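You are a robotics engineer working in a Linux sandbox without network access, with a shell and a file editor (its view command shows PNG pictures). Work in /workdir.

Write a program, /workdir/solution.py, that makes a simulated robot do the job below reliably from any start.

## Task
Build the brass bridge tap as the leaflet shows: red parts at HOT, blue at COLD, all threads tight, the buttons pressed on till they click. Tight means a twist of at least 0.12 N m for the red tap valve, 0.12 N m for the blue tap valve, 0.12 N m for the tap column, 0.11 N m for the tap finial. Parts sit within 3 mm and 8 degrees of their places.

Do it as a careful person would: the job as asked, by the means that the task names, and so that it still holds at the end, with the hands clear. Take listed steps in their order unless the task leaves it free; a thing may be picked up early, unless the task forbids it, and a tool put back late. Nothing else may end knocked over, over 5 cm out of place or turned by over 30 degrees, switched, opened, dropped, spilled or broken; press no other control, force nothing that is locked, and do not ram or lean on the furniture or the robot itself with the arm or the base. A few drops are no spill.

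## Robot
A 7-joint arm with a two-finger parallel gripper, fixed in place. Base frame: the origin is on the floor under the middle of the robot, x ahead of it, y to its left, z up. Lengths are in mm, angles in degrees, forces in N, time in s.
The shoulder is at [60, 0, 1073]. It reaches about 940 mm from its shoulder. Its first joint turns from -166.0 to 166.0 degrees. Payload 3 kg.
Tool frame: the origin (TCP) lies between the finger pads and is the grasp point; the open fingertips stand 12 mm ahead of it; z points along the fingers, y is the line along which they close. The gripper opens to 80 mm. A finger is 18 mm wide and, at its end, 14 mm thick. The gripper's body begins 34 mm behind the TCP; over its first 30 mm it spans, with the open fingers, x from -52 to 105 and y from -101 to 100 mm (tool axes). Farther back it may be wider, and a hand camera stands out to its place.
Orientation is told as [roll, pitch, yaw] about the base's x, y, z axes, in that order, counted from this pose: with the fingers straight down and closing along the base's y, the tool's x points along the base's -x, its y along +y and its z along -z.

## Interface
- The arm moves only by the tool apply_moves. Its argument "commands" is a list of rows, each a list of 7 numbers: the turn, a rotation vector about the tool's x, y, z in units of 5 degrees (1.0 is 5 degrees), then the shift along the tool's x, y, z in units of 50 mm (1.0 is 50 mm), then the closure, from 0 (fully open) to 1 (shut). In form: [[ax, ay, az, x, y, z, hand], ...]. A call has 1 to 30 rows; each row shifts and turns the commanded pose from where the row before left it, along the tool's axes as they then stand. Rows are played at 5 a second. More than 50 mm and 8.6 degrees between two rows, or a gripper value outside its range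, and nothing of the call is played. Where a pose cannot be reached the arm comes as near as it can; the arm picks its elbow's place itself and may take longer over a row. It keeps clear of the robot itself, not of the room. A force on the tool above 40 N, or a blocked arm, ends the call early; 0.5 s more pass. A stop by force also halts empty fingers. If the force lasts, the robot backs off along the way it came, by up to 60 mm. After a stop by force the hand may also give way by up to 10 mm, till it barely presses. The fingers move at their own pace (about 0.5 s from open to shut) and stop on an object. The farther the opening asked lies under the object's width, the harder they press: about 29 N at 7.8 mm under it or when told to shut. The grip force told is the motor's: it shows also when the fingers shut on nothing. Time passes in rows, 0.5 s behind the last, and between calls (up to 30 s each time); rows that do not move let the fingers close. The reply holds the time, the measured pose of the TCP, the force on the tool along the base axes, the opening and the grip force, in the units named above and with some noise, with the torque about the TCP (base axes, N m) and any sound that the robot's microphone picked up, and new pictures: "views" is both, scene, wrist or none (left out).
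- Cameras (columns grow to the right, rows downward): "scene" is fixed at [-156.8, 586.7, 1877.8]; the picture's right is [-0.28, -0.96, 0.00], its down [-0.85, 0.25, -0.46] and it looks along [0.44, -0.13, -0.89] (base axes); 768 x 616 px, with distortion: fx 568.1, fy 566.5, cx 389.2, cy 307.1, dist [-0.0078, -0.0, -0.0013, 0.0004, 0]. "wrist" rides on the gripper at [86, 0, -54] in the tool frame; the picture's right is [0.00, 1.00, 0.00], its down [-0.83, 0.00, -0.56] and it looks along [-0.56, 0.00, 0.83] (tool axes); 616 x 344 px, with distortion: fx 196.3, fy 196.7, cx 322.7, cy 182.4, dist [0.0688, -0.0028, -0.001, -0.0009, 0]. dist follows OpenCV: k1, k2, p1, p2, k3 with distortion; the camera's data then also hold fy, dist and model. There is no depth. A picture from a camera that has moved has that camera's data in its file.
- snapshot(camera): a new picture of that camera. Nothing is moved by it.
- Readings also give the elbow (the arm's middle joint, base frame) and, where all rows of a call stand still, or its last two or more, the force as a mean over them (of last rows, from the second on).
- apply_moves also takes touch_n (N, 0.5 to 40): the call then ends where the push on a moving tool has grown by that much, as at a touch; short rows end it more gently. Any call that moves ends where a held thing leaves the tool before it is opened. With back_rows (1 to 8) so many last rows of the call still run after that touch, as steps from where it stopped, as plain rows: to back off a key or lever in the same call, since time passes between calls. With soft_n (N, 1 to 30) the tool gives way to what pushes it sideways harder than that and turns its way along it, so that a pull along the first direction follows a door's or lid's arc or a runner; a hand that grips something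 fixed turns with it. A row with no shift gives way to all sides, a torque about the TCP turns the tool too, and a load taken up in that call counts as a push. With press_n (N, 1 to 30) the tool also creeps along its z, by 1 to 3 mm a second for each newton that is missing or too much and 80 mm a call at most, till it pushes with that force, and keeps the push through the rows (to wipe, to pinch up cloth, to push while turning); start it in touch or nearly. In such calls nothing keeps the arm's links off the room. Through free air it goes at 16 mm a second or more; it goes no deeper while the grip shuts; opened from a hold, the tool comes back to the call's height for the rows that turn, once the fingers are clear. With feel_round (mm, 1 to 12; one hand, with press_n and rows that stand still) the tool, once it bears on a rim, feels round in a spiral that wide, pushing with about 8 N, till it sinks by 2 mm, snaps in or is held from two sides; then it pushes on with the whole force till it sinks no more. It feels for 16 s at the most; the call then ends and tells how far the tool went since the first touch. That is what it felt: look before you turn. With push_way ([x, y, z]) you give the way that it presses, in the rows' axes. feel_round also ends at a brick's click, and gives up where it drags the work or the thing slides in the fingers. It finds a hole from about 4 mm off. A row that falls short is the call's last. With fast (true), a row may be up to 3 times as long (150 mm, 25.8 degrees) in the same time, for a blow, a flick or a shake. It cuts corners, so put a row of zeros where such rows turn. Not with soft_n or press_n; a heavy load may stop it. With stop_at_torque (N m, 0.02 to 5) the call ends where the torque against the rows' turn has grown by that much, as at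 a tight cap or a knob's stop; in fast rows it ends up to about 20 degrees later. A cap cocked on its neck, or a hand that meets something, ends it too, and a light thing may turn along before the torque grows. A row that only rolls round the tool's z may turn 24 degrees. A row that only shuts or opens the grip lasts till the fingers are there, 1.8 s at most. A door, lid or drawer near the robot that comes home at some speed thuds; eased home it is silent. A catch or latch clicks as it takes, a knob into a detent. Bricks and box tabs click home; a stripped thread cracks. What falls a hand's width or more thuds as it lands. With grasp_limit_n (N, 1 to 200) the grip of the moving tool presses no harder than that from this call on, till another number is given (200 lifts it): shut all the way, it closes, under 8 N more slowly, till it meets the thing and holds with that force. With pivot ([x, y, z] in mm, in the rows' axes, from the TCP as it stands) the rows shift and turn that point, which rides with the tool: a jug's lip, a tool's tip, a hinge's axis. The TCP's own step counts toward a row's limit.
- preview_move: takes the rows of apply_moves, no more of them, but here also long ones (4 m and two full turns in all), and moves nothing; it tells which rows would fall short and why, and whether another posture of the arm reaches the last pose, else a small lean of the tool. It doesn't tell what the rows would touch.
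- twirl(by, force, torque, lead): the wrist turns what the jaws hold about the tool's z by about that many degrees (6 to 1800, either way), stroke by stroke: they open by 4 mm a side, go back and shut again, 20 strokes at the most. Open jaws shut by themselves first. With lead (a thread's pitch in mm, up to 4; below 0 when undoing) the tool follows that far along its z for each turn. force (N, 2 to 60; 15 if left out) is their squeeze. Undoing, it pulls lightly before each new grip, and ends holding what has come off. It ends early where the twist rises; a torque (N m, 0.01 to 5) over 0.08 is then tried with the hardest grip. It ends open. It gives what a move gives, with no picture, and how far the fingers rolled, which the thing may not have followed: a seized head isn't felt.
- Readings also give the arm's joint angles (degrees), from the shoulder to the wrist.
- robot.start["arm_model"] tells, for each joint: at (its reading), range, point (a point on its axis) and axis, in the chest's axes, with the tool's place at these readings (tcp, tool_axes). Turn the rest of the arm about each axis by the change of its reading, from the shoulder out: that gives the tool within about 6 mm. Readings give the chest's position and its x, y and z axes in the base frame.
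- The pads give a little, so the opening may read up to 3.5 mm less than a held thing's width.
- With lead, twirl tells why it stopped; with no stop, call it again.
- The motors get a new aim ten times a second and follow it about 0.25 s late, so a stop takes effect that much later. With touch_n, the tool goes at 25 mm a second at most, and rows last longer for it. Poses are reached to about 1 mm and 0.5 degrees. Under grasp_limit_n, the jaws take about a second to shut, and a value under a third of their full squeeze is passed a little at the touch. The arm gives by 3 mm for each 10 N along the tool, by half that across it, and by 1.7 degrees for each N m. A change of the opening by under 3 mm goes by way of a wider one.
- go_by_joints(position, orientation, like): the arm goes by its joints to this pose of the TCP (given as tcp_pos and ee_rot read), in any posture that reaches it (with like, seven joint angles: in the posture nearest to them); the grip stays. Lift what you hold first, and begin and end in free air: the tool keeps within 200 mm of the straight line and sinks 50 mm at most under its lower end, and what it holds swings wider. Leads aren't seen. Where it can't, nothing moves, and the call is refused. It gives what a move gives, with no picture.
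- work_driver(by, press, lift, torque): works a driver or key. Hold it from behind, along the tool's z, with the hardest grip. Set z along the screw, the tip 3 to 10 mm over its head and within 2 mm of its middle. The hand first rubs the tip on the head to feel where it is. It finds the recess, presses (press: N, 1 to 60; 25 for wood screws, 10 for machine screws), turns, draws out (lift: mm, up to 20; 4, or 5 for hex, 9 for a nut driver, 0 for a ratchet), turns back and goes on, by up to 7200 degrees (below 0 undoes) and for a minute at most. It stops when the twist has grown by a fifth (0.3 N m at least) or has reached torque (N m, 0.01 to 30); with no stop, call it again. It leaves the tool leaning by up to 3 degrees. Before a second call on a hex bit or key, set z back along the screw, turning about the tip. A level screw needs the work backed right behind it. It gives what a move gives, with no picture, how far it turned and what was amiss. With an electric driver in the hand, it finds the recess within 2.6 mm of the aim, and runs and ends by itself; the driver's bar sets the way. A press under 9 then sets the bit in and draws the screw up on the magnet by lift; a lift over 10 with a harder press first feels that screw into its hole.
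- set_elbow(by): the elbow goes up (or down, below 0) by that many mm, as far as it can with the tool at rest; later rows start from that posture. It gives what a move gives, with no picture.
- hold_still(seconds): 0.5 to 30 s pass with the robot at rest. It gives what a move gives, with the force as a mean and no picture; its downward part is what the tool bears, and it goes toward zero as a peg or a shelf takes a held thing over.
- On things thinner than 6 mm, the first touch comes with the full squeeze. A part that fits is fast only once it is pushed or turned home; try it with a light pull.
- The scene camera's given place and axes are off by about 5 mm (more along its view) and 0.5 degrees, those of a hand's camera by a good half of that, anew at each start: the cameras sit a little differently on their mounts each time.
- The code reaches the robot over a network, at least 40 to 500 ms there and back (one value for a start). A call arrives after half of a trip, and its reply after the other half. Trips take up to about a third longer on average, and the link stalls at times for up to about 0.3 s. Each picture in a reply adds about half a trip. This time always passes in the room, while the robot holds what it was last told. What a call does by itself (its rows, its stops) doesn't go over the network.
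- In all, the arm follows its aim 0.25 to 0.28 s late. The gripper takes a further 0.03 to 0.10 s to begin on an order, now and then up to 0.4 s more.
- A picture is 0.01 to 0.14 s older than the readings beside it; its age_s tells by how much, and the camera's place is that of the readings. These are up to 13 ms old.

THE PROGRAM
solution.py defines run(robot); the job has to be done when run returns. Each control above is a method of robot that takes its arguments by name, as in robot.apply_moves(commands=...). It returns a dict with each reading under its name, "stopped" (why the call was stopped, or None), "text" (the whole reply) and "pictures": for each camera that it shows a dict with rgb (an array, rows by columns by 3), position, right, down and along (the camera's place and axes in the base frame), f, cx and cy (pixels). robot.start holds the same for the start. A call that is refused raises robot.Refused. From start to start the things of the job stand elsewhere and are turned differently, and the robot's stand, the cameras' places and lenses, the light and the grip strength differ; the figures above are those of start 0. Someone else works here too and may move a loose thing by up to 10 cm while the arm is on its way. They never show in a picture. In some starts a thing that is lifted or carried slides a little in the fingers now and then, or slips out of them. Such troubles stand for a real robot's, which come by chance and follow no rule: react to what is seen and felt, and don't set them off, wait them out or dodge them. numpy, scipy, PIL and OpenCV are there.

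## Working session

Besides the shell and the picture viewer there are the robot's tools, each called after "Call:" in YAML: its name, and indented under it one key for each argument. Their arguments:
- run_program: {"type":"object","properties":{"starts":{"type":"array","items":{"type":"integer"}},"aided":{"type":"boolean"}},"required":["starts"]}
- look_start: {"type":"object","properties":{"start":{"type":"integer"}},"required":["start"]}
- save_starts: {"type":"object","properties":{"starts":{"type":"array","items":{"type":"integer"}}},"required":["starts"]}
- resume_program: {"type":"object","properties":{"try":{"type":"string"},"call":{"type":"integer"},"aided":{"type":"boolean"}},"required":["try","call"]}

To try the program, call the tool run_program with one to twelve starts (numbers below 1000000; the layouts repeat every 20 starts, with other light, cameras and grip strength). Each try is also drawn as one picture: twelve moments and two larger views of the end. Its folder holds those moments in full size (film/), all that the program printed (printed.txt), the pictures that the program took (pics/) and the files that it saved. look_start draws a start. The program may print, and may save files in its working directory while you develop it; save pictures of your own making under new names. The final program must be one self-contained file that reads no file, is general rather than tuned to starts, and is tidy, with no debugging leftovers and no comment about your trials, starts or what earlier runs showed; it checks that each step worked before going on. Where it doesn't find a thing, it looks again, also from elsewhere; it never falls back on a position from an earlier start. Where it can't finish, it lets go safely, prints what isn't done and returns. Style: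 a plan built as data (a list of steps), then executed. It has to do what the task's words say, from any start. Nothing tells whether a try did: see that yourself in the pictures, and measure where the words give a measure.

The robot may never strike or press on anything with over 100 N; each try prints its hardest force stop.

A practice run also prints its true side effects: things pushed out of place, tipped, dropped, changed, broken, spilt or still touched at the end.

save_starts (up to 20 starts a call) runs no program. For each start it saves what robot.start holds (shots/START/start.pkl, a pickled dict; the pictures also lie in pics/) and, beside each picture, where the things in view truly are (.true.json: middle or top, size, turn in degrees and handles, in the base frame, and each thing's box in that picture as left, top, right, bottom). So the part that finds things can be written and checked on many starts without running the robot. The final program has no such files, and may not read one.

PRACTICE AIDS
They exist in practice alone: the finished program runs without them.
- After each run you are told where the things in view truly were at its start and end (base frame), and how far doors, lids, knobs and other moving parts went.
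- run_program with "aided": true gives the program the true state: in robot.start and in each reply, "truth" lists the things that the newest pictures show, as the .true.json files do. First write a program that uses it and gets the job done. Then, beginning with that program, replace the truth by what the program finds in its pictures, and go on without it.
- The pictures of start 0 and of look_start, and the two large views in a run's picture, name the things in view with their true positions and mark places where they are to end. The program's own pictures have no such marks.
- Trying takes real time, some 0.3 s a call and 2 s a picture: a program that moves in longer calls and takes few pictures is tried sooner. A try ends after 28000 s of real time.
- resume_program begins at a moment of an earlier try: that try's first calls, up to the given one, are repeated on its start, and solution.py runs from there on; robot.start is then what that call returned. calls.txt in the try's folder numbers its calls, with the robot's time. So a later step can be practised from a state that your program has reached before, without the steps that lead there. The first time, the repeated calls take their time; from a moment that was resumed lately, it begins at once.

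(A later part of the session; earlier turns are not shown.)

```bash
cd /workdir && cat src/k_job.py
```

```text
# ---------------------------------------------------------------- the job

TWISTS = (0.2, 0.2, 0.2, 0.2, 0.17, 0.15, 0.15)
LEAST_TWIST = 0.145
STROKE = 140
DRAG = 24.0
HOT, MIDDLE, COLD = -POST_SPACING, 0.0, POST_SPACING


@dataclass(eq=False)
class Step:
    """A part and its post, with the heights of its foot over the table.

    The part first meets the tap at entry and stays on by itself below safe. The hand takes it down
    to release, and it ends at home, or seems to by up to rise. It is screwed in if it has a lead.
    If its turn matters, it has a yaw, and a play by which it may miss that.
    """
    kind: Kind
    post: float
    entry: float
    safe: float
    release: float
    home: float
    rise: float = 2.6
    lead: float = 0.0
    yaw: float = None
    play: float = 4.0
    clicks: bool = False

    def __str__(self):
        place = {HOT: "HOT", MIDDLE: "the middle post", COLD: "COLD"}[self.post]
        return f"{self.kind.name} at {place}"

    @property
    def falls(self):
        """Whether the part goes the last of its way by its weight."""
        return self.release > self.home and not self.lead

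    def pose(self, body, height, spin=0.0):
        return body.pose @ Pose((self.post, 0, height), rot_z((self.yaw or 0) + spin))


# The finial drags the spout clockwise as it gets tight, and comes loose if the spout is turned back.
# So the spout is first set ahead by DRAG, and comes up again at the end to be turned the rest of the way.
SPOUT_STEP = Step(SPOUT, MIDDLE, entry=210, safe=170, release=154, home=155, rise=6, yaw=-90, play=1.5)
PLAN = [
    Step(SEAT, HOT, entry=90, safe=88, release=86.6, home=68),
    Step(SEAT, COLD, entry=90, safe=88, release=86.6, home=68),
    Step(RED_VALVE, HOT, entry=90, safe=89.3, release=88, home=82.3, lead=2.0),
    Step(BLUE_VALVE, COLD, entry=90, safe=89.3, release=88, home=82.3, lead=2.0),
    Step(COVER, HOT, entry=140, safe=110, release=90, home=90),
    Step(COVER, COLD, entry=140, safe=110, release=90, home=90),
    Step(HANDLE, HOT, entry=140, safe=128, release=117, home=117, yaw=0),
    Step(HANDLE, COLD, entry=140, safe=128, release=117, home=117, yaw=0),
    Step(RED_BUTTON, HOT, entry=140, safe=136.5, release=133, home=133, clicks=True),
    Step(BLUE_BUTTON, COLD, entry=140, safe=136.5, release=133, home=133, clicks=True),
    Step(COLUMN, MIDDLE, entry=90, safe=89.3, release=88, home=82.3, lead=2.0),
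    Step(SEAL, MIDDLE, entry=210, safe=203, release=168, home=145.3),
    SPOUT_STEP,
    Step(SEAL, MIDDLE, entry=210, safe=203, release=191, home=192.3, rise=3.5),
    Step(FINIAL, MIDDLE, entry=210, safe=209.3, release=208, home=200.8, lead=1.25),
    SPOUT_STEP,
]


class Builder:
    """Carries out the steps of a plan one by one."""

    def __init__(self, hand, plan):
        self.hand, self.arm, self.world, self.planner = hand, hand.arm, hand.world, hand.planner
        self.plan = plan
        self.placed = {}
        self.begun, self.fast, self.done = set(), set(), set()
        self.shifts = Counter()

    def build(self):
        for step in self.plan:
            self.carry_out(step)
        for _ in range(4):
            disturbed = self.disturbed()
            if not disturbed:
                return
            for step in disturbed:
                with suppress(Impasse):
                    self.carry_out(step)

    def carry_out(self, step):
        """Works at a step till a look at its post shows that it is done."""
        for _ in range(16):
            try:
                if self.hand.held:
                    self.hand.put_down(self.coming())
                if step in self.begun and self.examine(step):
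                    return
                if self.hand.lost_at is not None:
                    self.hand.look_about(self.hand.lost_at)
                if step in self.placed:
                    self.retake(step)
                else:
                    self.make_room(step)
                    self.fetch(step)
                    self.insert(step)
                self.fasten(step)
                if self.confirm(step, [self.withdraw(step)]):
                    return
            except Setback as setback:
                print(f"{step}: {setback}")
        raise Impasse(f"the {step} does not come right")

    def over(self, step):
        """The steps whose parts go onto the same post, over a step's own."""
        return [other for other in self.plan if other.post == step.post and other.home > step.home]

    def covered(self, step):
        return any(other in self.placed for other in self.over(step))

    def ahead(self, step):
        """How far a part is to be set ahead of its yaw, for a nut over it that is yet to be tightened."""
        pending = any(other.lead and other not in self.fast for other in self.over(step))
        return DRAG if pending and step.yaw is not None else 0.0

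    def spins(self, step, pose):
        """How far a part is turned about its post, and the nearest turn with which it is right."""
        spin = pose.yaw - self.world.body.pose.yaw - (step.yaw or 0)
        return spin, spin if step.yaw is None else spin - wrap(spin - self.ahead(step), step.kind.period)

    # Getting hold of a part

    def coming(self, until=None):
        """The parts that the plan will add before a step, or in all, in their places."""
        steps = self.plan[:self.plan.index(until)] if until else self.plan
        return [Thing(step.kind, step.pose(self.world.body, step.home, spin)) for step in steps
                if step not in self.placed for spin in {0, self.ahead(step)}]

    def in_the_way(self, thing, step):
        """Whether the hand would hit a loose part while it works at a post."""
        palm = step.pose(self.world.body, step.home).to_world(step.kind.held_at) + 28 * UP
        offsets = thing.surface - palm
        near = np.linalg.norm(offsets[:, :2], axis=1) < HAND_REACH + 10
        return thing.kind is not step.kind and np.any(near & (offsets[:, 2] > 0))

    def gets_shut_in(self, thing):
        """Whether the growing tap would keep the hand from a loose part, or crowd one that is easily moved."""
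        coming = self.coming([step for step in self.plan if step.kind is thing.kind][-1])
        if not coming or not thing.near(self.world.body.centre, 250):
            return False
        if not thing.kind.topples and not any(within(25, thing.centre, self.planner.used_spots[thing.kind])):
            margin = 55 * level(heading(thing.centre - self.world.body.centre))
            coming += [Thing(part.kind, part.pose.moved(margin)) for part in coming if part.kind in (COLUMN, SPOUT)]
        return not self.planner.fitting_grasp(thing, self.arm.pose, self.planner.relief(self.world.loose, coming))

    def make_room(self, step):
        for _ in range(6):
            awkward = [thing for thing in self.world.loose if self.shifts[thing.kind] < 3 * thing.kind.count
                       and (self.in_the_way(thing, step) or self.gets_shut_in(thing))]
            if not awkward:
                return
            self.shifts[awkward[0].kind] += 1
            thing = self.hand.inspect(awkward[0])
            if thing:
                self.shift(thing)

    def fitting_grasp(self, thing):
        return self.planner.fitting_grasp(thing, self.arm.pose, self.planner.relief([thing]), either_way=False)

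    def fetch(self, step):
        """Takes a part in the grasp for fitting it, first setting it down better if need be."""
        for _ in range(6):
            options = [(thing, self.fitting_grasp(thing)) for thing in self.hand.search(step.kind)]
            costs = [(grasp.cost if grasp else 20) - 20 * thing.clarity for thing, grasp in options]
            thing, grasp = cheapest_first(options, costs)[0]
            thing = self.hand.inspect(thing, grasp and thing.pose @ grasp.tool)
            if thing:
                grasp = self.fitting_grasp(thing)
                if grasp:
                    return self.hand.pick(thing, grasp)
                self.shift(thing)
        raise Setback(f"the {step.kind.name} cannot be got hold of")

    def shift(self, thing, blocked=()):
        """Sets an inspected part down on a free spot, or else a neighbour that keeps the hand from it."""
        hand, planner = self.hand, self.planner

        def grasp_without(neighbours):
            return planner.moving_grasp(thing, self.arm.pose, planner.relief([thing, *neighbours]))
        grasp = grasp_without([])
        if grasp and grasp.slide is not None:
            return hand.slide(thing, grasp)
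        if grasp:
            hand.pick(thing, grasp)
            return hand.put_down(self.coming(), blocked)
        blockers = [other for other in self.world.loose if other is not thing and other not in blocked
                    and other.near(thing.centre, HAND_REACH + 2 * thing.shape.radius)]
        if len(blocked) > 1 or not grasp_without(blockers):
            planner.failed.clear()
            raise Setback(f"there is no way to grasp the {thing.kind.name}")
        for other in sorted(blockers, key=lambda other: -np.linalg.norm(other.centre - thing.centre)):
            if grasp_without([rest for rest in blockers if rest is not other]):
                blockers.remove(other)
        blocker = hand.inspect(blockers[0])
        if blocker:
            self.shift(blocker, [*blocked, thing])

    # Bringing it onto its post

    def tool_for(self, step, height, spin):
        return step.pose(self.world.body, height, spin) @ self.hand.held.pose.inverse()

    def foot_height(self):
        return self.hand.carried().pose.p[2] - self.world.floor

    def choose_spin(self, step):
        """The held part's turn on its post that suits the arm, keeps the hand clear and is right if it can be."""
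        planner, relief = self.planner, self.planner.relief()
        spins = np.arange(0, 360, 15) + self.ahead(step)
        spins = spins[relief.clearance([self.tool_for(step, step.release, spin) for spin in spins], HAND_POINTS, 5) > 0]
        costs = planner.efforts(self.arm.pose, [self.tool_for(step, step.entry, spin) for spin in spins])
        if step.yaw is not None:
            costs += np.abs(wrap(spins - self.ahead(step), step.kind.period))

        def poses(spin):
            stroke = [self.tool_for(step, step.release, spin - angle) for angle in range(0, STROKE + 1, 35)]
            return [self.tool_for(step, step.entry + 22, spin), *stroke[:None if step.lead else 1]]
        spin = planner.first_reachable(cheapest_first(spins, costs), poses, relief)
        if spin is None:
            raise Setback("the arm cannot bring it to its post like this")
        return spin

    def aim(self, step):
        """Holds the part just over its post, by a fresh look at both; gives its spin."""
        hand, arm = self.hand, self.arm
        tap_found = False
        for _ in range(4):
            spin = self.choose_spin(step)
            hover = self.tool_for(step, step.entry + 22, spin)
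            hand.travel(hover, rest=1)
            view = arm.look()
            hand.measure_held(view)
            if not (tap_found or self.world.track_tap([view], [hand.carried()])):
                hand.find_tap()
                tap_found = True
                continue
            better = self.tool_for(step, step.entry + 22, spin)
            if np.linalg.norm(better.p - hover.p) < 6 and better.angle_to(hover) < 6:
                over = self.tool_for(step, step.entry + 4, spin)
                hand.check(arm.go(over, pace=6, touch_n=4))
                arm.settle(over)
                return spin
        raise Setback("it cannot be lined up with its post")

    def lower(self, step, spin, feel=True):
        """Takes the held part down its post; tells whether it may then be let go."""
        hand, arm = self.hand, self.arm
        goal = self.tool_for(step, step.release - (1 if step.falls else 5), spin)
        goal.p[2] = max(goal.p[2], self.world.floor + RIM_HEIGHT + FINGERTIP + 1)
        unhindered = arm.go(goal, pace=2.5, touch_n=5)
        hand.check()
        if unhindered:
            return step.falls
        if self.foot_height() > step.release + 1.3 and (feel or self.foot_height() < step.entry - 4):
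            arm.play([], rest=10, press_n=5, feel_round=3, push_way=(-arm.pose.R[2]).round(3).tolist())
            hand.check()
            if step.lead and "it sank" in arm.stopped:
                return self.foot_height() < step.entry + 1
        return self.foot_height() < step.safe

    def insert(self, step):
        self.begun.add(step)
        self.arm.heard.clear()
        for attempt in range(3):
            spin = self.aim(step)
            if self.lower(step, spin, feel=attempt > 0):
                return self.note(step, step.pose(self.world.body, step.home, spin))
            self.hand.check(self.arm.go(self.arm.pose.moved((step.entry + 8 - self.foot_height()) * UP), pace=4))
        raise Setback("it does not go onto its post")

    def retake(self, step):
        """Grips a part that sits wrong on its post, and turns and pushes it home."""
        hand, arm, part = self.hand, self.arm, self.placed[step]
        spin, right = self.spins(step, part.pose)
        if right > spin + 2.5:
            self.fast -= {other for other in self.over(step) if other.lead}
            spin, right = self.spins(step, part.pose)
        relief = self.planner.relief([part, *map(self.placed.get, self.over(step))])
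        for share in (1, 0.5, 0.25):
            spins = np.linspace(spin, spin + share * (right - spin), int(abs(right - spin) / 5) + 2)
            places = [step.pose(self.world.body, step.release, angle) for angle in spins]
            grasp = self.planner.fitting_grasp(part, arm.pose, relief, places=places)
            if grasp:
                break
        else:
            raise Setback("it cannot be gripped on its post")
        hand.close_on(part, grasp)
        try:
            if step.lead and step in self.fast:
                self.fast.remove(step)
                arm.call("twirl", by=-720, force=30, torque=2 * max(TWISTS), lead=-step.lead)
                raise Setback("it was tight before it was home")
            arm.go(*[self.tool_for(step, self.foot_height(), angle) for angle in spins], pace=3, touch_n=7)
            part.pose = hand.carried().pose
            arm.heard.clear()
            if not self.covered(step):
                self.lower(step, spins[-1])
        except Setback:
            hand.let_go()
            raise

    # Making it fast

    def fasten(self, step):
        """Screws the held part in or presses it on, if it needs that, and opens the fingers."""
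        arm = self.arm
        self.hand.held = None
        if step.lead:
            return self.tighten(step)
        for force in (8, 18) if step.clicks else ():
            if "snap" not in arm.heard:
                arm.play([], rest=12, press_n=force)
        if "snap" in arm.heard:
            self.fast.add(step)
        arm.grip(arm.opening + 9)

    def tighten(self, step):
        """Screws a part home, with all the twist that the pads can give it before they slip."""
        arm = self.arm
        for twist in TWISTS:
            arm.call("twirl", by=1800, force=round(400 / step.kind.grips[0].width), torque=twist, lead=step.lead)
            arm.width = arm.opening
            slipped_at = re.search(r"at about (\d+\.\d+)", arm.stopped)
            if "rose to the torque" in arm.stopped or slipped_at and float(slipped_at[1]) > LEAST_TWIST:
                return self.fast.add(step)
        raise Setback("it does not get tight")

    def withdraw(self, step):
        """Draws the fingers off a part, rises from its post and takes a look."""
        free = self.arm.pose.moved(-28 * self.arm.pose.axis)
        rise = max(step.entry + 50 - (free.p[2] - self.world.floor), 2)
        self.hand.check(self.arm.go(free, free.moved(rise * UP), pace=14, rest=1))
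        return self.arm.look()

    # Checking

    def note(self, step, pose):
        """Keeps in mind where a step's part sits on the tap, or with no pose that it is not there."""
        if step in self.placed:
            self.world.tap.remove(self.placed.pop(step))
        if pose is not None:
            self.placed[step] = Thing(step.kind, pose)
            self.world.tap.append(self.placed[step])

    def gauge(self, step, views):
        """The pose in which the views show a step's part on its post, or None.

        A single view does not tell a turn far from the one that the part was left with.
        """
        world, kind, part = self.world, step.kind, self.placed.get(step)
        others = [thing for thing in world.tap if thing is not part]
        spin = self.spins(step, part.pose)[0] if part else 0
        turned = [0] if step.yaw is None else range(0, kind.period, 6) if len(views) > 1 else (0, -6, 6)
        poses = [step.pose(world.body, height, spin + angle) for height in np.arange(step.home, step.entry + 3, 3.5)
                 for angle in turned]
        world.explain(views, [])
        score, pose = find_on_post(kind, poses, views, others, step.yaw is not None)
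        stands_out = kind in (SPOUT, SEAT, SEAL, *BUTTONS)
        if score < (0.6 if stands_out else 0.8) - 0.15 * bool(part):
            in_bore = kind is SEAT and shows_in_bore(poses[0].at(kind.shape.high[2]), views, world.body)
            return poses[0] if in_bore else None
        if self.covered(step):
            pose = step.pose(world.body, step.home, self.spins(step, pose)[0])
        return best_turn(Thing(kind, pose), views) if kind is SPOUT else pose

    def is_right(self, step, pose):
        spin, right = self.spins(step, pose)
        turned_right = abs(spin - right) < step.play + self.ahead(step) / 4
        low_enough = pose.p[2] - self.world.floor < (step.release if step.falls else step.home) + step.rise
        fast_enough = step in self.fast or not (step.lead or step.clicks)
        return turned_right and low_enough and fast_enough and pose.tilt < 6

    def confirm(self, step, views, final=False):
        """Whether the views show a step as done. Only final ones may tell that its part is gone."""
        pose = self.gauge(step, views) if self.world.track_tap(views) or final else None
        if pose is not None or final:
            self.note(step, pose)
        self.done.discard(step)
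        if pose is not None and self.is_right(step, pose):
            self.done.add(step)
        return step in self.done

    def examine(self, step):
        """Looks closely at a post from two sides; tells whether the step is done."""
        hand, world = self.hand, self.world
        for attempt in range(2):
            place = step.pose(world.body, max(step.home, RIM_HEIGHT)).to_world(step.kind.shape.centre)
            views = hand.look_round(place, 125 + 1.2 * step.kind.shape.radius)
            if attempt or world.track_tap(views):
                break
            hand.find_tap()
        if not self.confirm(step, views, final=True) and step not in self.placed:
            self.begun.discard(step)
            self.fast.discard(step)
            hand.lost_at = place if hand.lost_at is None else hand.lost_at
        return step in self.done

    def disturbed(self):
        """Takes a last look at the parts that can turn or come off; gives the steps that need work."""
        views = self.hand.look_round(self.world.body.pose.at(160), 260)
        return [step for step in dict.fromkeys(self.plan)
                if (step.yaw is not None or not self.over(step)) and not self.confirm(step, views)]

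    def undone(self):
        return [step for step in dict.fromkeys(self.plan) if step not in self.done or self.ahead(step)]

    def stand_clear(self):
        """Sets down what is still held and takes the hand up out of the way."""
        hand, arm = self.hand, self.arm
        try:
            if hand.held:
                hand.put_down([])
        except Setback:
            arm.go(arm.pose.moved((self.world.floor - arm.pose.p[2]) * UP), pace=4, touch_n=3)
            hand.let_go()
        arm.go(arm.pose.moved(max(self.world.floor + FREE_AIR - arm.pose.p[2], 0) * UP), pace=20)


def run(robot):
    arm = Arm(robot)
    hand = first_look(arm)
    if hand is None:
        print("Not done: the tap body was not found, so no part is fitted.")
        return
    builder = Builder(hand, PLAN)
    try:
        builder.build()
    except (Setback, Impasse) as trouble:
        print(f"Giving up: {trouble}")
    finally:
        builder.stand_clear()
        undone = ", ".join(map(str, builder.undone()))
        print(f"Not done: {undone}" if undone else "The tap is built.")
```

```bash
cd /workdir && cat src/i_hand.py src/g_arm.py
```

```text
# ---------------------------------------------------------------- looking, picking and putting down

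TABLE_REACH = 650.0
SWEEP_HEIGHT = 360.0
FREE_AIR = 340.0
# Arcs to look from: radius, the wrist's twist, its outward tip, and bearings from the tap's.
SWEEP = [(470, 0, -18, (-50, -25, 0, 25, 50)), (660, 175, 25, (-39, -13, 13, 39))]
WIDER_SWEEP = [(600, 175, 30, (-52, -26, 0, 26, 52)), (430, 0, -35, (-62, -37, -12, 12, 37, 62))]


class Hand:
    """Looks, picks up and puts down, keeping the world up to date as it does."""

    def __init__(self, arm, world):
        self.arm, self.world = arm, world
        self.planner = Planner(arm.kinematics, world)
        self.held = None
        self.held_width = 0.0
        self.lost_at = None
        self.checked = []

    def carried(self):
        """The held part, where it is in the room."""
        return Thing(self.held.kind, self.arm.pose @ self.held.pose)

    def go_over(self, goal, rest=0, width=None):
        """Goes to a pose over everything in the way, feeling its way down; tells whether it was in reach.

        The fingers go to a new width only once they are up.
        """
        arm = self.arm
        width = arm.width if width is None else width
        route = self.planner.route(arm.pose, goal, sorted((arm.opening, width)), self.held)
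        rises, sinks = route[0].p[2] > arm.pose.p[2] + 10, route[-1].p[2] > goal.p[2] + 12
        arrived = not rises or arm.go(route[0], pace=25)
        if arrived:
            arm.width = width
            arrived = (arm.go(*route[1:-1], route[-1] if sinks else goal, rest=0 if sinks else rest)
                       and (not sinks or arm.go(goal, pace=10, rest=rest, touch_n=6)))
        self.check()
        if not arrived:
            self.planner.failed.append(goal)
        self.check(not arm.stopped)
        return arrived

    def unwind(self):
        """Goes up into free air, and there takes up the elbow-up posture anew."""
        arm, kinematics = self.arm, self.arm.kinematics
        middle = vec(*kinematics.shoulder[:2], self.world.floor + FREE_AIR)
        near, central = (middle + 460 * level(kinematics.bearing(pose.p)) for pose in (arm.pose, self.world.body.pose))
        self.go_over(Pose(near, arm.pose.R))
        if arm.pose.p[2] < middle[2] - 25:
            arm.swing_up(middle[2])
            self.check(not arm.stopped)
            self.go_over(Pose(near, arm.pose.R))
        if arm.pose.p[2] > middle[2] - 25:
            arm.go_by_joints(Pose(central, kinematics.facing(central, 45)))
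            self.check(not arm.stopped)

    def travel(self, goal, rest=0, width=None, within=0.0):
        """Goes to a pose, or to within some mm of it; if the arm falls short, again from a fresh posture."""
        for retry in (False, True):
            if retry:
                self.unwind()
            if self.go_over(goal, rest, width) or np.linalg.norm(self.arm.pose.p - goal.p) < within:
                return
        self.check(False)

    def check(self, arrived=True):
        if self.held and ("left the tool" in self.arm.stopped or self.arm.opening < self.held_width - 6):
            name, self.held, self.lost_at = self.held.kind.name, None, self.arm.pose.p
            raise Setback(f"the {name} slipped out of the fingers")
        if not arrived:
            raise Setback(f"a move ended early: {self.arm.stopped or 'out of reach'}")

    def look_from(self, pose, within=15.0):
        if pose is None:
            raise Setback("there is no pose to look from")
        if self.arm.wound_up and not self.held:
            self.unwind()
        self.travel(pose, rest=1, width=None if self.held else OPEN_WIDE, within=within)
        view = self.arm.look()
        if self.held:
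            view.explain(self.carried(), 4)
        return view

    def look_round(self, place, distance, near=None, before=()):
        """Two views of a place from sides that no view before had, the second one handy for a pose."""
        tools = [view.tool for view in before]
        first = self.planner.vantage(place, distance, near or self.arm.pose, tools)
        second = first and self.planner.vantage(place, distance, first, [*tools, first])
        if near and second:
            first, second = second, first
        return [self.look_from(first), self.look_from(second)]

    def sweep(self, arcs=SWEEP):
        """Pictures from high over the table, along arcs round the robot's stand."""
        kinematics, views = self.arm.kinematics, []
        middle = vec(*kinematics.shoulder[:2], self.world.floor + SWEEP_HEIGHT)
        for radius, twist, outward, bearings in arcs:
            eyes = [middle + radius * level(kinematics.bearing(self.world.body.pose.p) + b) for b in bearings]
            axes = [kinematics.facing(eye, twist, outward) for eye in eyes]
            poses = [Pose(eye - R @ CAMERA_PLACE, R) for eye, R in zip(eyes, axes)]
            to_first, to_last = self.planner.efforts(self.arm.pose, [poses[0], poses[-1]])
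            views += [self.look_from(pose, within=np.inf) for pose in poses[::1 if to_first < to_last else -1]]
        return views

    def find_tap(self):
        """Finds the tap again after it has been moved."""
        world = self.world
        for distance in (260, 340):
            views = self.look_round(world.body.pose.at(60), distance)
            if world.track_tap(views):
                return
            before = world.body.pose
            world.move_tap(face_labels(spot_body(views, Grid(before.p, 280, 4.0), world.floor)[1], views))
            if world.track_tap(views):
                return
            world.move_tap(before)
        raise Setback("the tap body is not to be seen")

    def review(self, views, place, reach):
        """Brings the parts round a place up to date, after making sure of the tap."""
        agreement, area = self.world.tap_agreement(views)
        if area > 2000 and agreement < 0.3:
            self.find_tap()
        self.world.find_parts(views, place, reach)

    def inspect(self, thing, near=None):
        """Takes a close look at a loose part, and another if it is unclear; gives the part, or None if it is gone."""
        views = []
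        for _ in range(3):
            place = thing.centre
            views += self.look_round(place, 135 + 1.3 * thing.shape.radius, near, views)
            self.review(views, place, 50 + thing.shape.radius)
            alike = [other for other in self.world.loose if other.kind is thing.kind and other.near(place, 130)]
            if not alike:
                return self.look_about(place)
            thing = min(alike, key=lambda other: np.linalg.norm(other.centre - place))
            if np.linalg.norm(thing.centre - place) > 30:
                views = []
            elif thing.clarity > 0.26 or len(views) > 2:
                break
        return thing

    def check_oddities(self, views, place, reach):
        """While some part is missing, looks closely at what stands out in some views, new places first."""
        places = self.world.oddities(views, place, reach) if self.world.missing() else []
        for spot in sorted(places, key=lambda spot: sum(within(25, spot, self.checked)))[:5]:
            self.checked.append(spot)
            if self.world.missing():
                with suppress(Setback):
                    self.review(self.look_round(spot, 155), spot, 50)

    def scour(self, views, place, reach):
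        self.review(views, place, reach)
        self.check_oddities(views, place, reach)

    def look_about(self, place):
        """Looks over the table round a place where a part was lost."""
        place, self.lost_at = vec(*place[:2], self.world.floor + 10), None
        self.scour(self.look_round(place, 270), place, 170)

    def search(self, kind):
        """The loose parts of a kind, after a search all over the table if none is known."""
        for arcs in [SWEEP, WIDER_SWEEP] * 2 + [None]:
            found = [thing for thing in self.world.loose if thing.kind is kind]
            if found:
                return found
            if arcs:
                self.scour(self.sweep(arcs), self.world.body.pose.p, TABLE_REACH)
        raise Impasse(f"no {kind.name} is to be seen")

    def measure_held(self, view):
        """Corrects the held part's pose by a picture: it may have slid down, and a long one swung.

        The pads fix its place across them, so what the fit finds there is the camera's error.
        """
        part, hinge = self.carried(), view.tool.R[:, 1]
        down = unit(hinge * hinge[2] - UP)
        ways = np.array([np.r_[hinge, 0, 0, 0], np.r_[down, 0, 0, 0],
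                         np.r_[np.radians(np.cross(hinge, part.centre - view.tool.at(4))), hinge],
                         np.r_[np.cross(hinge, down), 0, 0, 0]])
        ways = ways[:2 + (part.shape.radius > 28) + (part.kind is SPOUT)]
        ranges = [(-0.6, 0, 0.6), range(-5, 10), np.linspace(-12, 12, 21), range(-3, 4)]
        steps = np.array(list(itertools.product(*ranges[:len(ways)])))
        motions, centre = steps @ ways, part.centre
        poses = [part.pose.turned(R, centre).moved(shift) for R, shift in zip(turns(motions[:, 3:]), motions[:, :3])]
        scores = edge_shares(part, view, poses) - 0.004 * np.abs(steps).sum(1)
        options = [(pose, ways.T) for pose in [part.pose, *cheapest_first(poses, -scores)[:5]]]
        things, merits = Witnesses([view], centre).rate(part.kind, options, by_colour=part.kind is not SPOUT)
        merits[0] += 0.04
        best = things[merits.argmax()]
        self.held.pose = view.tool.inverse() @ best.pose.moved(hinge * dot(hinge, centre - best.centre))

    def close_on(self, thing, grasp):
        """Comes down on a part and grips it, shutting fully only once its width has felt right."""
        arm, grip, pose = self.arm, grasp.grip, thing.pose @ grasp.tool
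        way_in = unit(pose.axis - UP)
        self.travel(pose.moved(-way_in * 30), width=grasp.opening)
        if arm.go(pose.moved(-way_in * 8), pace=8, touch_n=4) and arm.go(pose, pace=4, touch_n=4):
            arm.settle(pose, within=0.8, tries=1)
        arrived = np.linalg.norm(arm.pose.p - pose.p) < 3
        planned = grasp.tool.inverse()
        held = planned.moved(((arm.pose.inverse() @ thing.pose).p - planned.p) * (1, 0, 1))
        for width in (grip.width - grip.slack - 3, 0):
            if arrived:
                arm.grip(width)
            if not (arrived and -grip.slack < arm.opening - grip.width < 3.5):
                trouble = f"closed to {arm.opening:.0f} mm on" if arrived else "met something on the way to"
                self.planner.failed.append(pose)
                self.lost_at = thing.centre
                arm.grip(grasp.opening)
                raise Setback(f"the fingers {trouble} the {thing.kind.name}")
        self.held, self.held_width = Thing(thing.kind, held), arm.opening

    def pick(self, thing, grasp):
        self.close_on(thing, grasp)
        self.world.loose.remove(thing)
        self.check(self.arm.go(self.arm.pose.moved(45 * UP), pace=12))

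    def slide(self, thing, grasp):
        """Draws a part along the table."""
        arm = self.arm
        self.close_on(thing, grasp)
        arm.go(arm.pose.moved(grasp.slide), pace=5, touch_n=8)
        thing.pose = self.carried().pose
        self.let_go()

    def let_go(self, play=11.0):
        """Opens the fingers and draws them off."""
        arm = self.arm
        self.held = None
        arm.grip(min(arm.opening + play, OPEN_WIDE))
        arm.go(arm.pose.moved(unit(UP - arm.pose.axis) * 28), pace=10)

    def put_down(self, reserved, shunned=()):
        """Sets the held part on a free spot, as nearly upright as it can be."""
        arm = self.arm
        self.measure_held(arm.look())
        pose = self.planner.putting_pose(self.held, self.held_width, arm.pose, reserved, shunned)
        if pose is None:
            raise Setback(f"there is no free spot for the {self.held.kind.name}")
        self.travel(pose.moved(18 * UP))
        arm.go(pose.moved(-1.5 * UP), pace=2.5, touch_n=2.5)
        self.check()
        self.world.loose.append(self.carried())
        self.let_go()
# ---------------------------------------------------------------- the arm

DOWNWARD = np.diag([-1.0, 1.0, -1.0])
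OPEN_WIDE = 80.0
STRETCHED_ELBOW = 28.0
CAMERA_PLACE = vec(86, 0, -54)


def tool_axes(yaw, lean=0.0):
    """Fingers down, turned by yaw; a positive lean swings them away from the camera's side."""
    return rot_z(yaw) @ turn(vec(0, 1, 0), -lean) @ DOWNWARD


class Kinematics:
    """The arm's joints as robot.start describes them, for judging poses before going there."""

    def __init__(self, start):
        model = start["arm_model"]
        chest = Pose(start["chest position"], np.array(start["chest axes"]).T)
        self.rest = np.array(model["at"], float)
        self.limits = np.array(model["range"], float)
        self.points = chest.to_world(model["point"])
        self.axes = unit(np.array(model["axis"]) @ chest.R.T)
        self.tool = chest @ Pose(model["tcp"], np.array(model["tool_axes"]).T)
        self.shoulder = self.points[0]

    def bearing(self, point):
        return heading(point - self.shoulder)

    def distance(self, point):
        return np.linalg.norm((point - self.shoulder)[..., :2], axis=-1)

    def facing(self, point, twist, outward=0.0, lean=0.0):
        """Tool axes over a point: twisted from the outward direction, and tipped to point outward."""
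        bearing = self.bearing(point)
        return turn(np.cross(level(bearing), UP), outward) @ tool_axes(bearing + twist, lean)

    def leans_and_twists(self, poses):
        """Splits tool poses into leans (rotation vectors) and the wrist's twists from outward."""
        axes = np.array([pose.R for pose in poses])
        leans = unit(np.cross(-UP, axes[:, :, 2])) * np.radians(angle_between(axes[:, :, 2], -UP))[:, None]
        yaws = heading(-Rotation.from_rotvec(-leans).apply(axes[:, :, 0]))
        return leans, wrap(yaws - self.bearing(np.array([pose.p for pose in poses])) - 45) + 45

    def between(self, a, b, shares):
        """Poses on the straight way from a to b, with the wrist kept off its end stop."""
        (lean_a, lean_b), (twist_a, twist_b) = self.leans_and_twists([a, b])
        shares = np.asarray(shares, float)[:, None]
        yaws = self.bearing(a.p) + twist_a + shares * (wrap(self.bearing(b.p) - self.bearing(a.p)) + twist_b - twist_a)
        axes = Rotation.from_rotvec(lean_a + (lean_b - lean_a) * shares).as_matrix() @ turns(yaws * UP) @ DOWNWARD
        return [Pose(p, R) for p, R in zip(a.p + (b.p - a.p) * shares, axes)]

    def span(self, a, b):
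        """Length in mm and turn in degrees of the way from a to b."""
        poses = self.between(a, b, np.linspace(0, 1, 5))
        return np.linalg.norm(b.p - a.p), sum(p.angle_to(q) for p, q in zip(poses[:-1], poses[1:]))

    def forward(self, joints):
        R = np.tile(np.eye(3), (len(joints), 1, 1))
        shift = np.zeros((len(joints), 3))
        points, axes = [], []
        for point, axis, angles in zip(self.points, self.axes, (joints - self.rest).T):
            points.append(R @ point + shift)
            axes.append(R @ axis)
            R = R @ Rotation.from_rotvec(angles[:, None] * axis, degrees=True).as_matrix()
            shift = points[-1] - R @ point
        return R @ self.tool.p + shift, R @ self.tool.R, np.stack(points, 1), np.stack(axes, 1)

    def solve(self, poses):
        """With the elbow up: the tightest joint's spare travel in degrees, and the joints' angles."""
        want_p, want_R = np.array([p.p for p in poses]), np.array([p.R for p in poses])
        joints = np.tile(vec(0, 15, 0, 95, 0, 70, 0), (len(poses), 1))
        joints[:, 0], joints[:, 6] = self.bearing(want_p), -self.leans_and_twists(poses)[1]
        moving = [0, 1, 3, 4, 5, 6]
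        for _ in range(22):
            p, R, points, axes = self.forward(joints)
            twist = Rotation.from_matrix(want_R @ R.transpose(0, 2, 1)).as_rotvec()
            error = np.hstack([want_p - p, twist * 300])
            jacobian = np.dstack([np.cross(axes, p[:, None] - points), axes * 300])[:, moving]
            normal = jacobian @ jacobian.transpose(0, 2, 1) + 100 * np.eye(6)
            step = np.degrees(np.linalg.solve(normal, jacobian @ error[..., None]))[..., 0]
            joints[:, moving] += step / np.maximum(np.abs(step).max(1, keepdims=True) / 20, 1)
            joints[:, 3] = np.maximum(joints[:, 3], STRETCHED_ELBOW)
        spare = np.minimum(joints - self.limits[:, 0], self.limits[:, 1] - joints)
        spare[:, 3] = np.minimum(spare[:, 3], joints[:, 3] - STRETCHED_ELBOW)
        spare[:, 5] = np.minimum(spare[:, 5], joints[:, 5])
        return np.where(np.linalg.norm(error, axis=1) < 2, spare.min(1), -1.0), joints

    def forearm(self, joints):
        """Points on the underside of the forearm, which bulges to one side at the wrist."""
        _, _, points, axes = self.forward(joints)
        elbow, wrist = points[:, 3], points[:, 5]
        bulge = np.linspace(wrist + 82 * axes[:, 5], wrist + 220 * unit(elbow - wrist), 6, axis=1)
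        spine = np.hstack([np.linspace(elbow, wrist, 9, axis=1), bulge])
        return (spine[:, :, None] + 55 * spread_directions(40)[18:]).reshape(len(joints), -1, 3)


class Setback(Exception):
    """Something did not work out, and is worth another try."""


class Impasse(Exception):
    """The job cannot be taken any further."""


class Arm:
    """Moves the tool along poses, and keeps the newest readings and the sounds heard."""

    def __init__(self, robot):
        self.robot = robot
        self.kinematics = Kinematics(robot.start)
        self.camera = Camera()
        self.heard = set()
        self._take(robot.start)
        self.width = OPEN_WIDE

    def _take(self, reply):
        self.reply = reply
        turned = Rotation.from_euler("xyz", reply["ee_rot"], degrees=True).as_matrix()
        self.pose = Pose(reply["tcp_pos"], turned @ DOWNWARD)
        self.opening = reply["gripper_width"]
        self.stopped = reply["stopped"] or ""
        for line in reply["text"].splitlines():
            if line.startswith("heard:"):
                self.heard.update(line.replace(",", " ").split()[1:])

    def call(self, name, **arguments):
        try:
            self._take(getattr(self.robot, name)(**arguments))
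        except self.robot.Refused as refusal:
            raise Setback(f"{name} was refused: {refusal}") from refusal

    def play(self, poses, rest=0, **options):
        """Sends one row a pose and then resting rows; tells whether all of them were played."""
        closure = float(np.clip(1 - self.width / OPEN_WIDE, 0, 1))
        rows = []
        for before, after in zip([self.pose, *poses], poses):
            step = before.inverse() @ after
            spin = Rotation.from_matrix(step.R).as_rotvec(degrees=True)
            rows.append(np.round([*spin / 5, *step.p / 50, closure], 6).tolist())
        rows += [[0.0] * 6 + [closure]] * rest
        for first in range(0, len(rows), 30):
            self.call("apply_moves", commands=rows[first:first + 30], **options)
            if self.stopped or "out of reach" in self.reply["text"]:
                return False
        return True

    def go(self, *waypoints, pace=42.0, rest=0, **options):
        """Goes through the waypoints at pace mm a row at most, easing out of and into rest."""
        path = [self.pose, *waypoints]
        legs = [self.kinematics.span(a, b) for a, b in zip(path[:-1], path[1:])]
        marks = np.cumsum([0] + [max(length / pace, angle / 7.0, 1e-6) for length, angle in legs])
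        eased = marks[-1] > 1.5
        strides = np.ones(int(np.ceil(marks[-1] + eased)))
        strides[[0, -1]] = 0.5
        stations = np.interp(np.cumsum(strides) / strides.sum() * marks[-1], marks, np.arange(len(path)))
        legs = np.minimum(stations.astype(int), len(waypoints) - 1)
        poses = [self.kinematics.between(path[leg], path[leg + 1], [station - leg])[0]
                 for leg, station in zip(legs, stations)]
        return self.play(poses, rest, **options)

    @property
    def wound_up(self):
        """Whether the upper arm has rolled far from the elbow-up posture that the planning counts on."""
        return abs(self.reply["joint angles"][2]) > 45

    def swing_up(self, height):
        """Raises the tool to a height by the shoulder alone, for when other joints are at their ends."""
        shoulder = self.kinematics.shoulder
        reach = self.pose.p - shoulder
        slope = min((height - shoulder[2]) / np.linalg.norm(reach), 0.7)
        angle = angle_between(reach, UP) - np.degrees(np.arccos(slope))
        arc = [self.pose.turned(turn(np.cross(reach, UP), share * angle), shoulder) for share in (0.25, 0.5, 0.75, 1)]
        self.go(*arc, pace=10, touch_n=6)

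    def go_by_joints(self, goal):
        angles = Rotation.from_matrix(goal.R @ DOWNWARD.T).as_euler("xyz", degrees=True)
        self.call("go_by_joints", position=goal.p.tolist(), orientation=angles.tolist(),
                  like=self.kinematics.solve([goal])[1][0].tolist())

    def settle(self, goal, within=0.55, tries=3):
        """Corrects what the joints' friction has left of a move."""
        for _ in range(tries):
            if np.linalg.norm((goal.p - self.pose.p) * (1, 1, 0.4)) < within and self.pose.angle_to(goal) < 0.5:
                return
            self.go(goal, pace=5, rest=1)

    def grip(self, width, **options):
        self.width = width
        self.play([], rest=2, **options)

    def look(self):
        return View(self.robot.snapshot(camera="wrist")["pictures"]["wrist"], self.camera, self.pose, self.opening)

    def overview(self):
        return View(self.robot.snapshot(camera="scene")["pictures"]["scene"], Camera())
```

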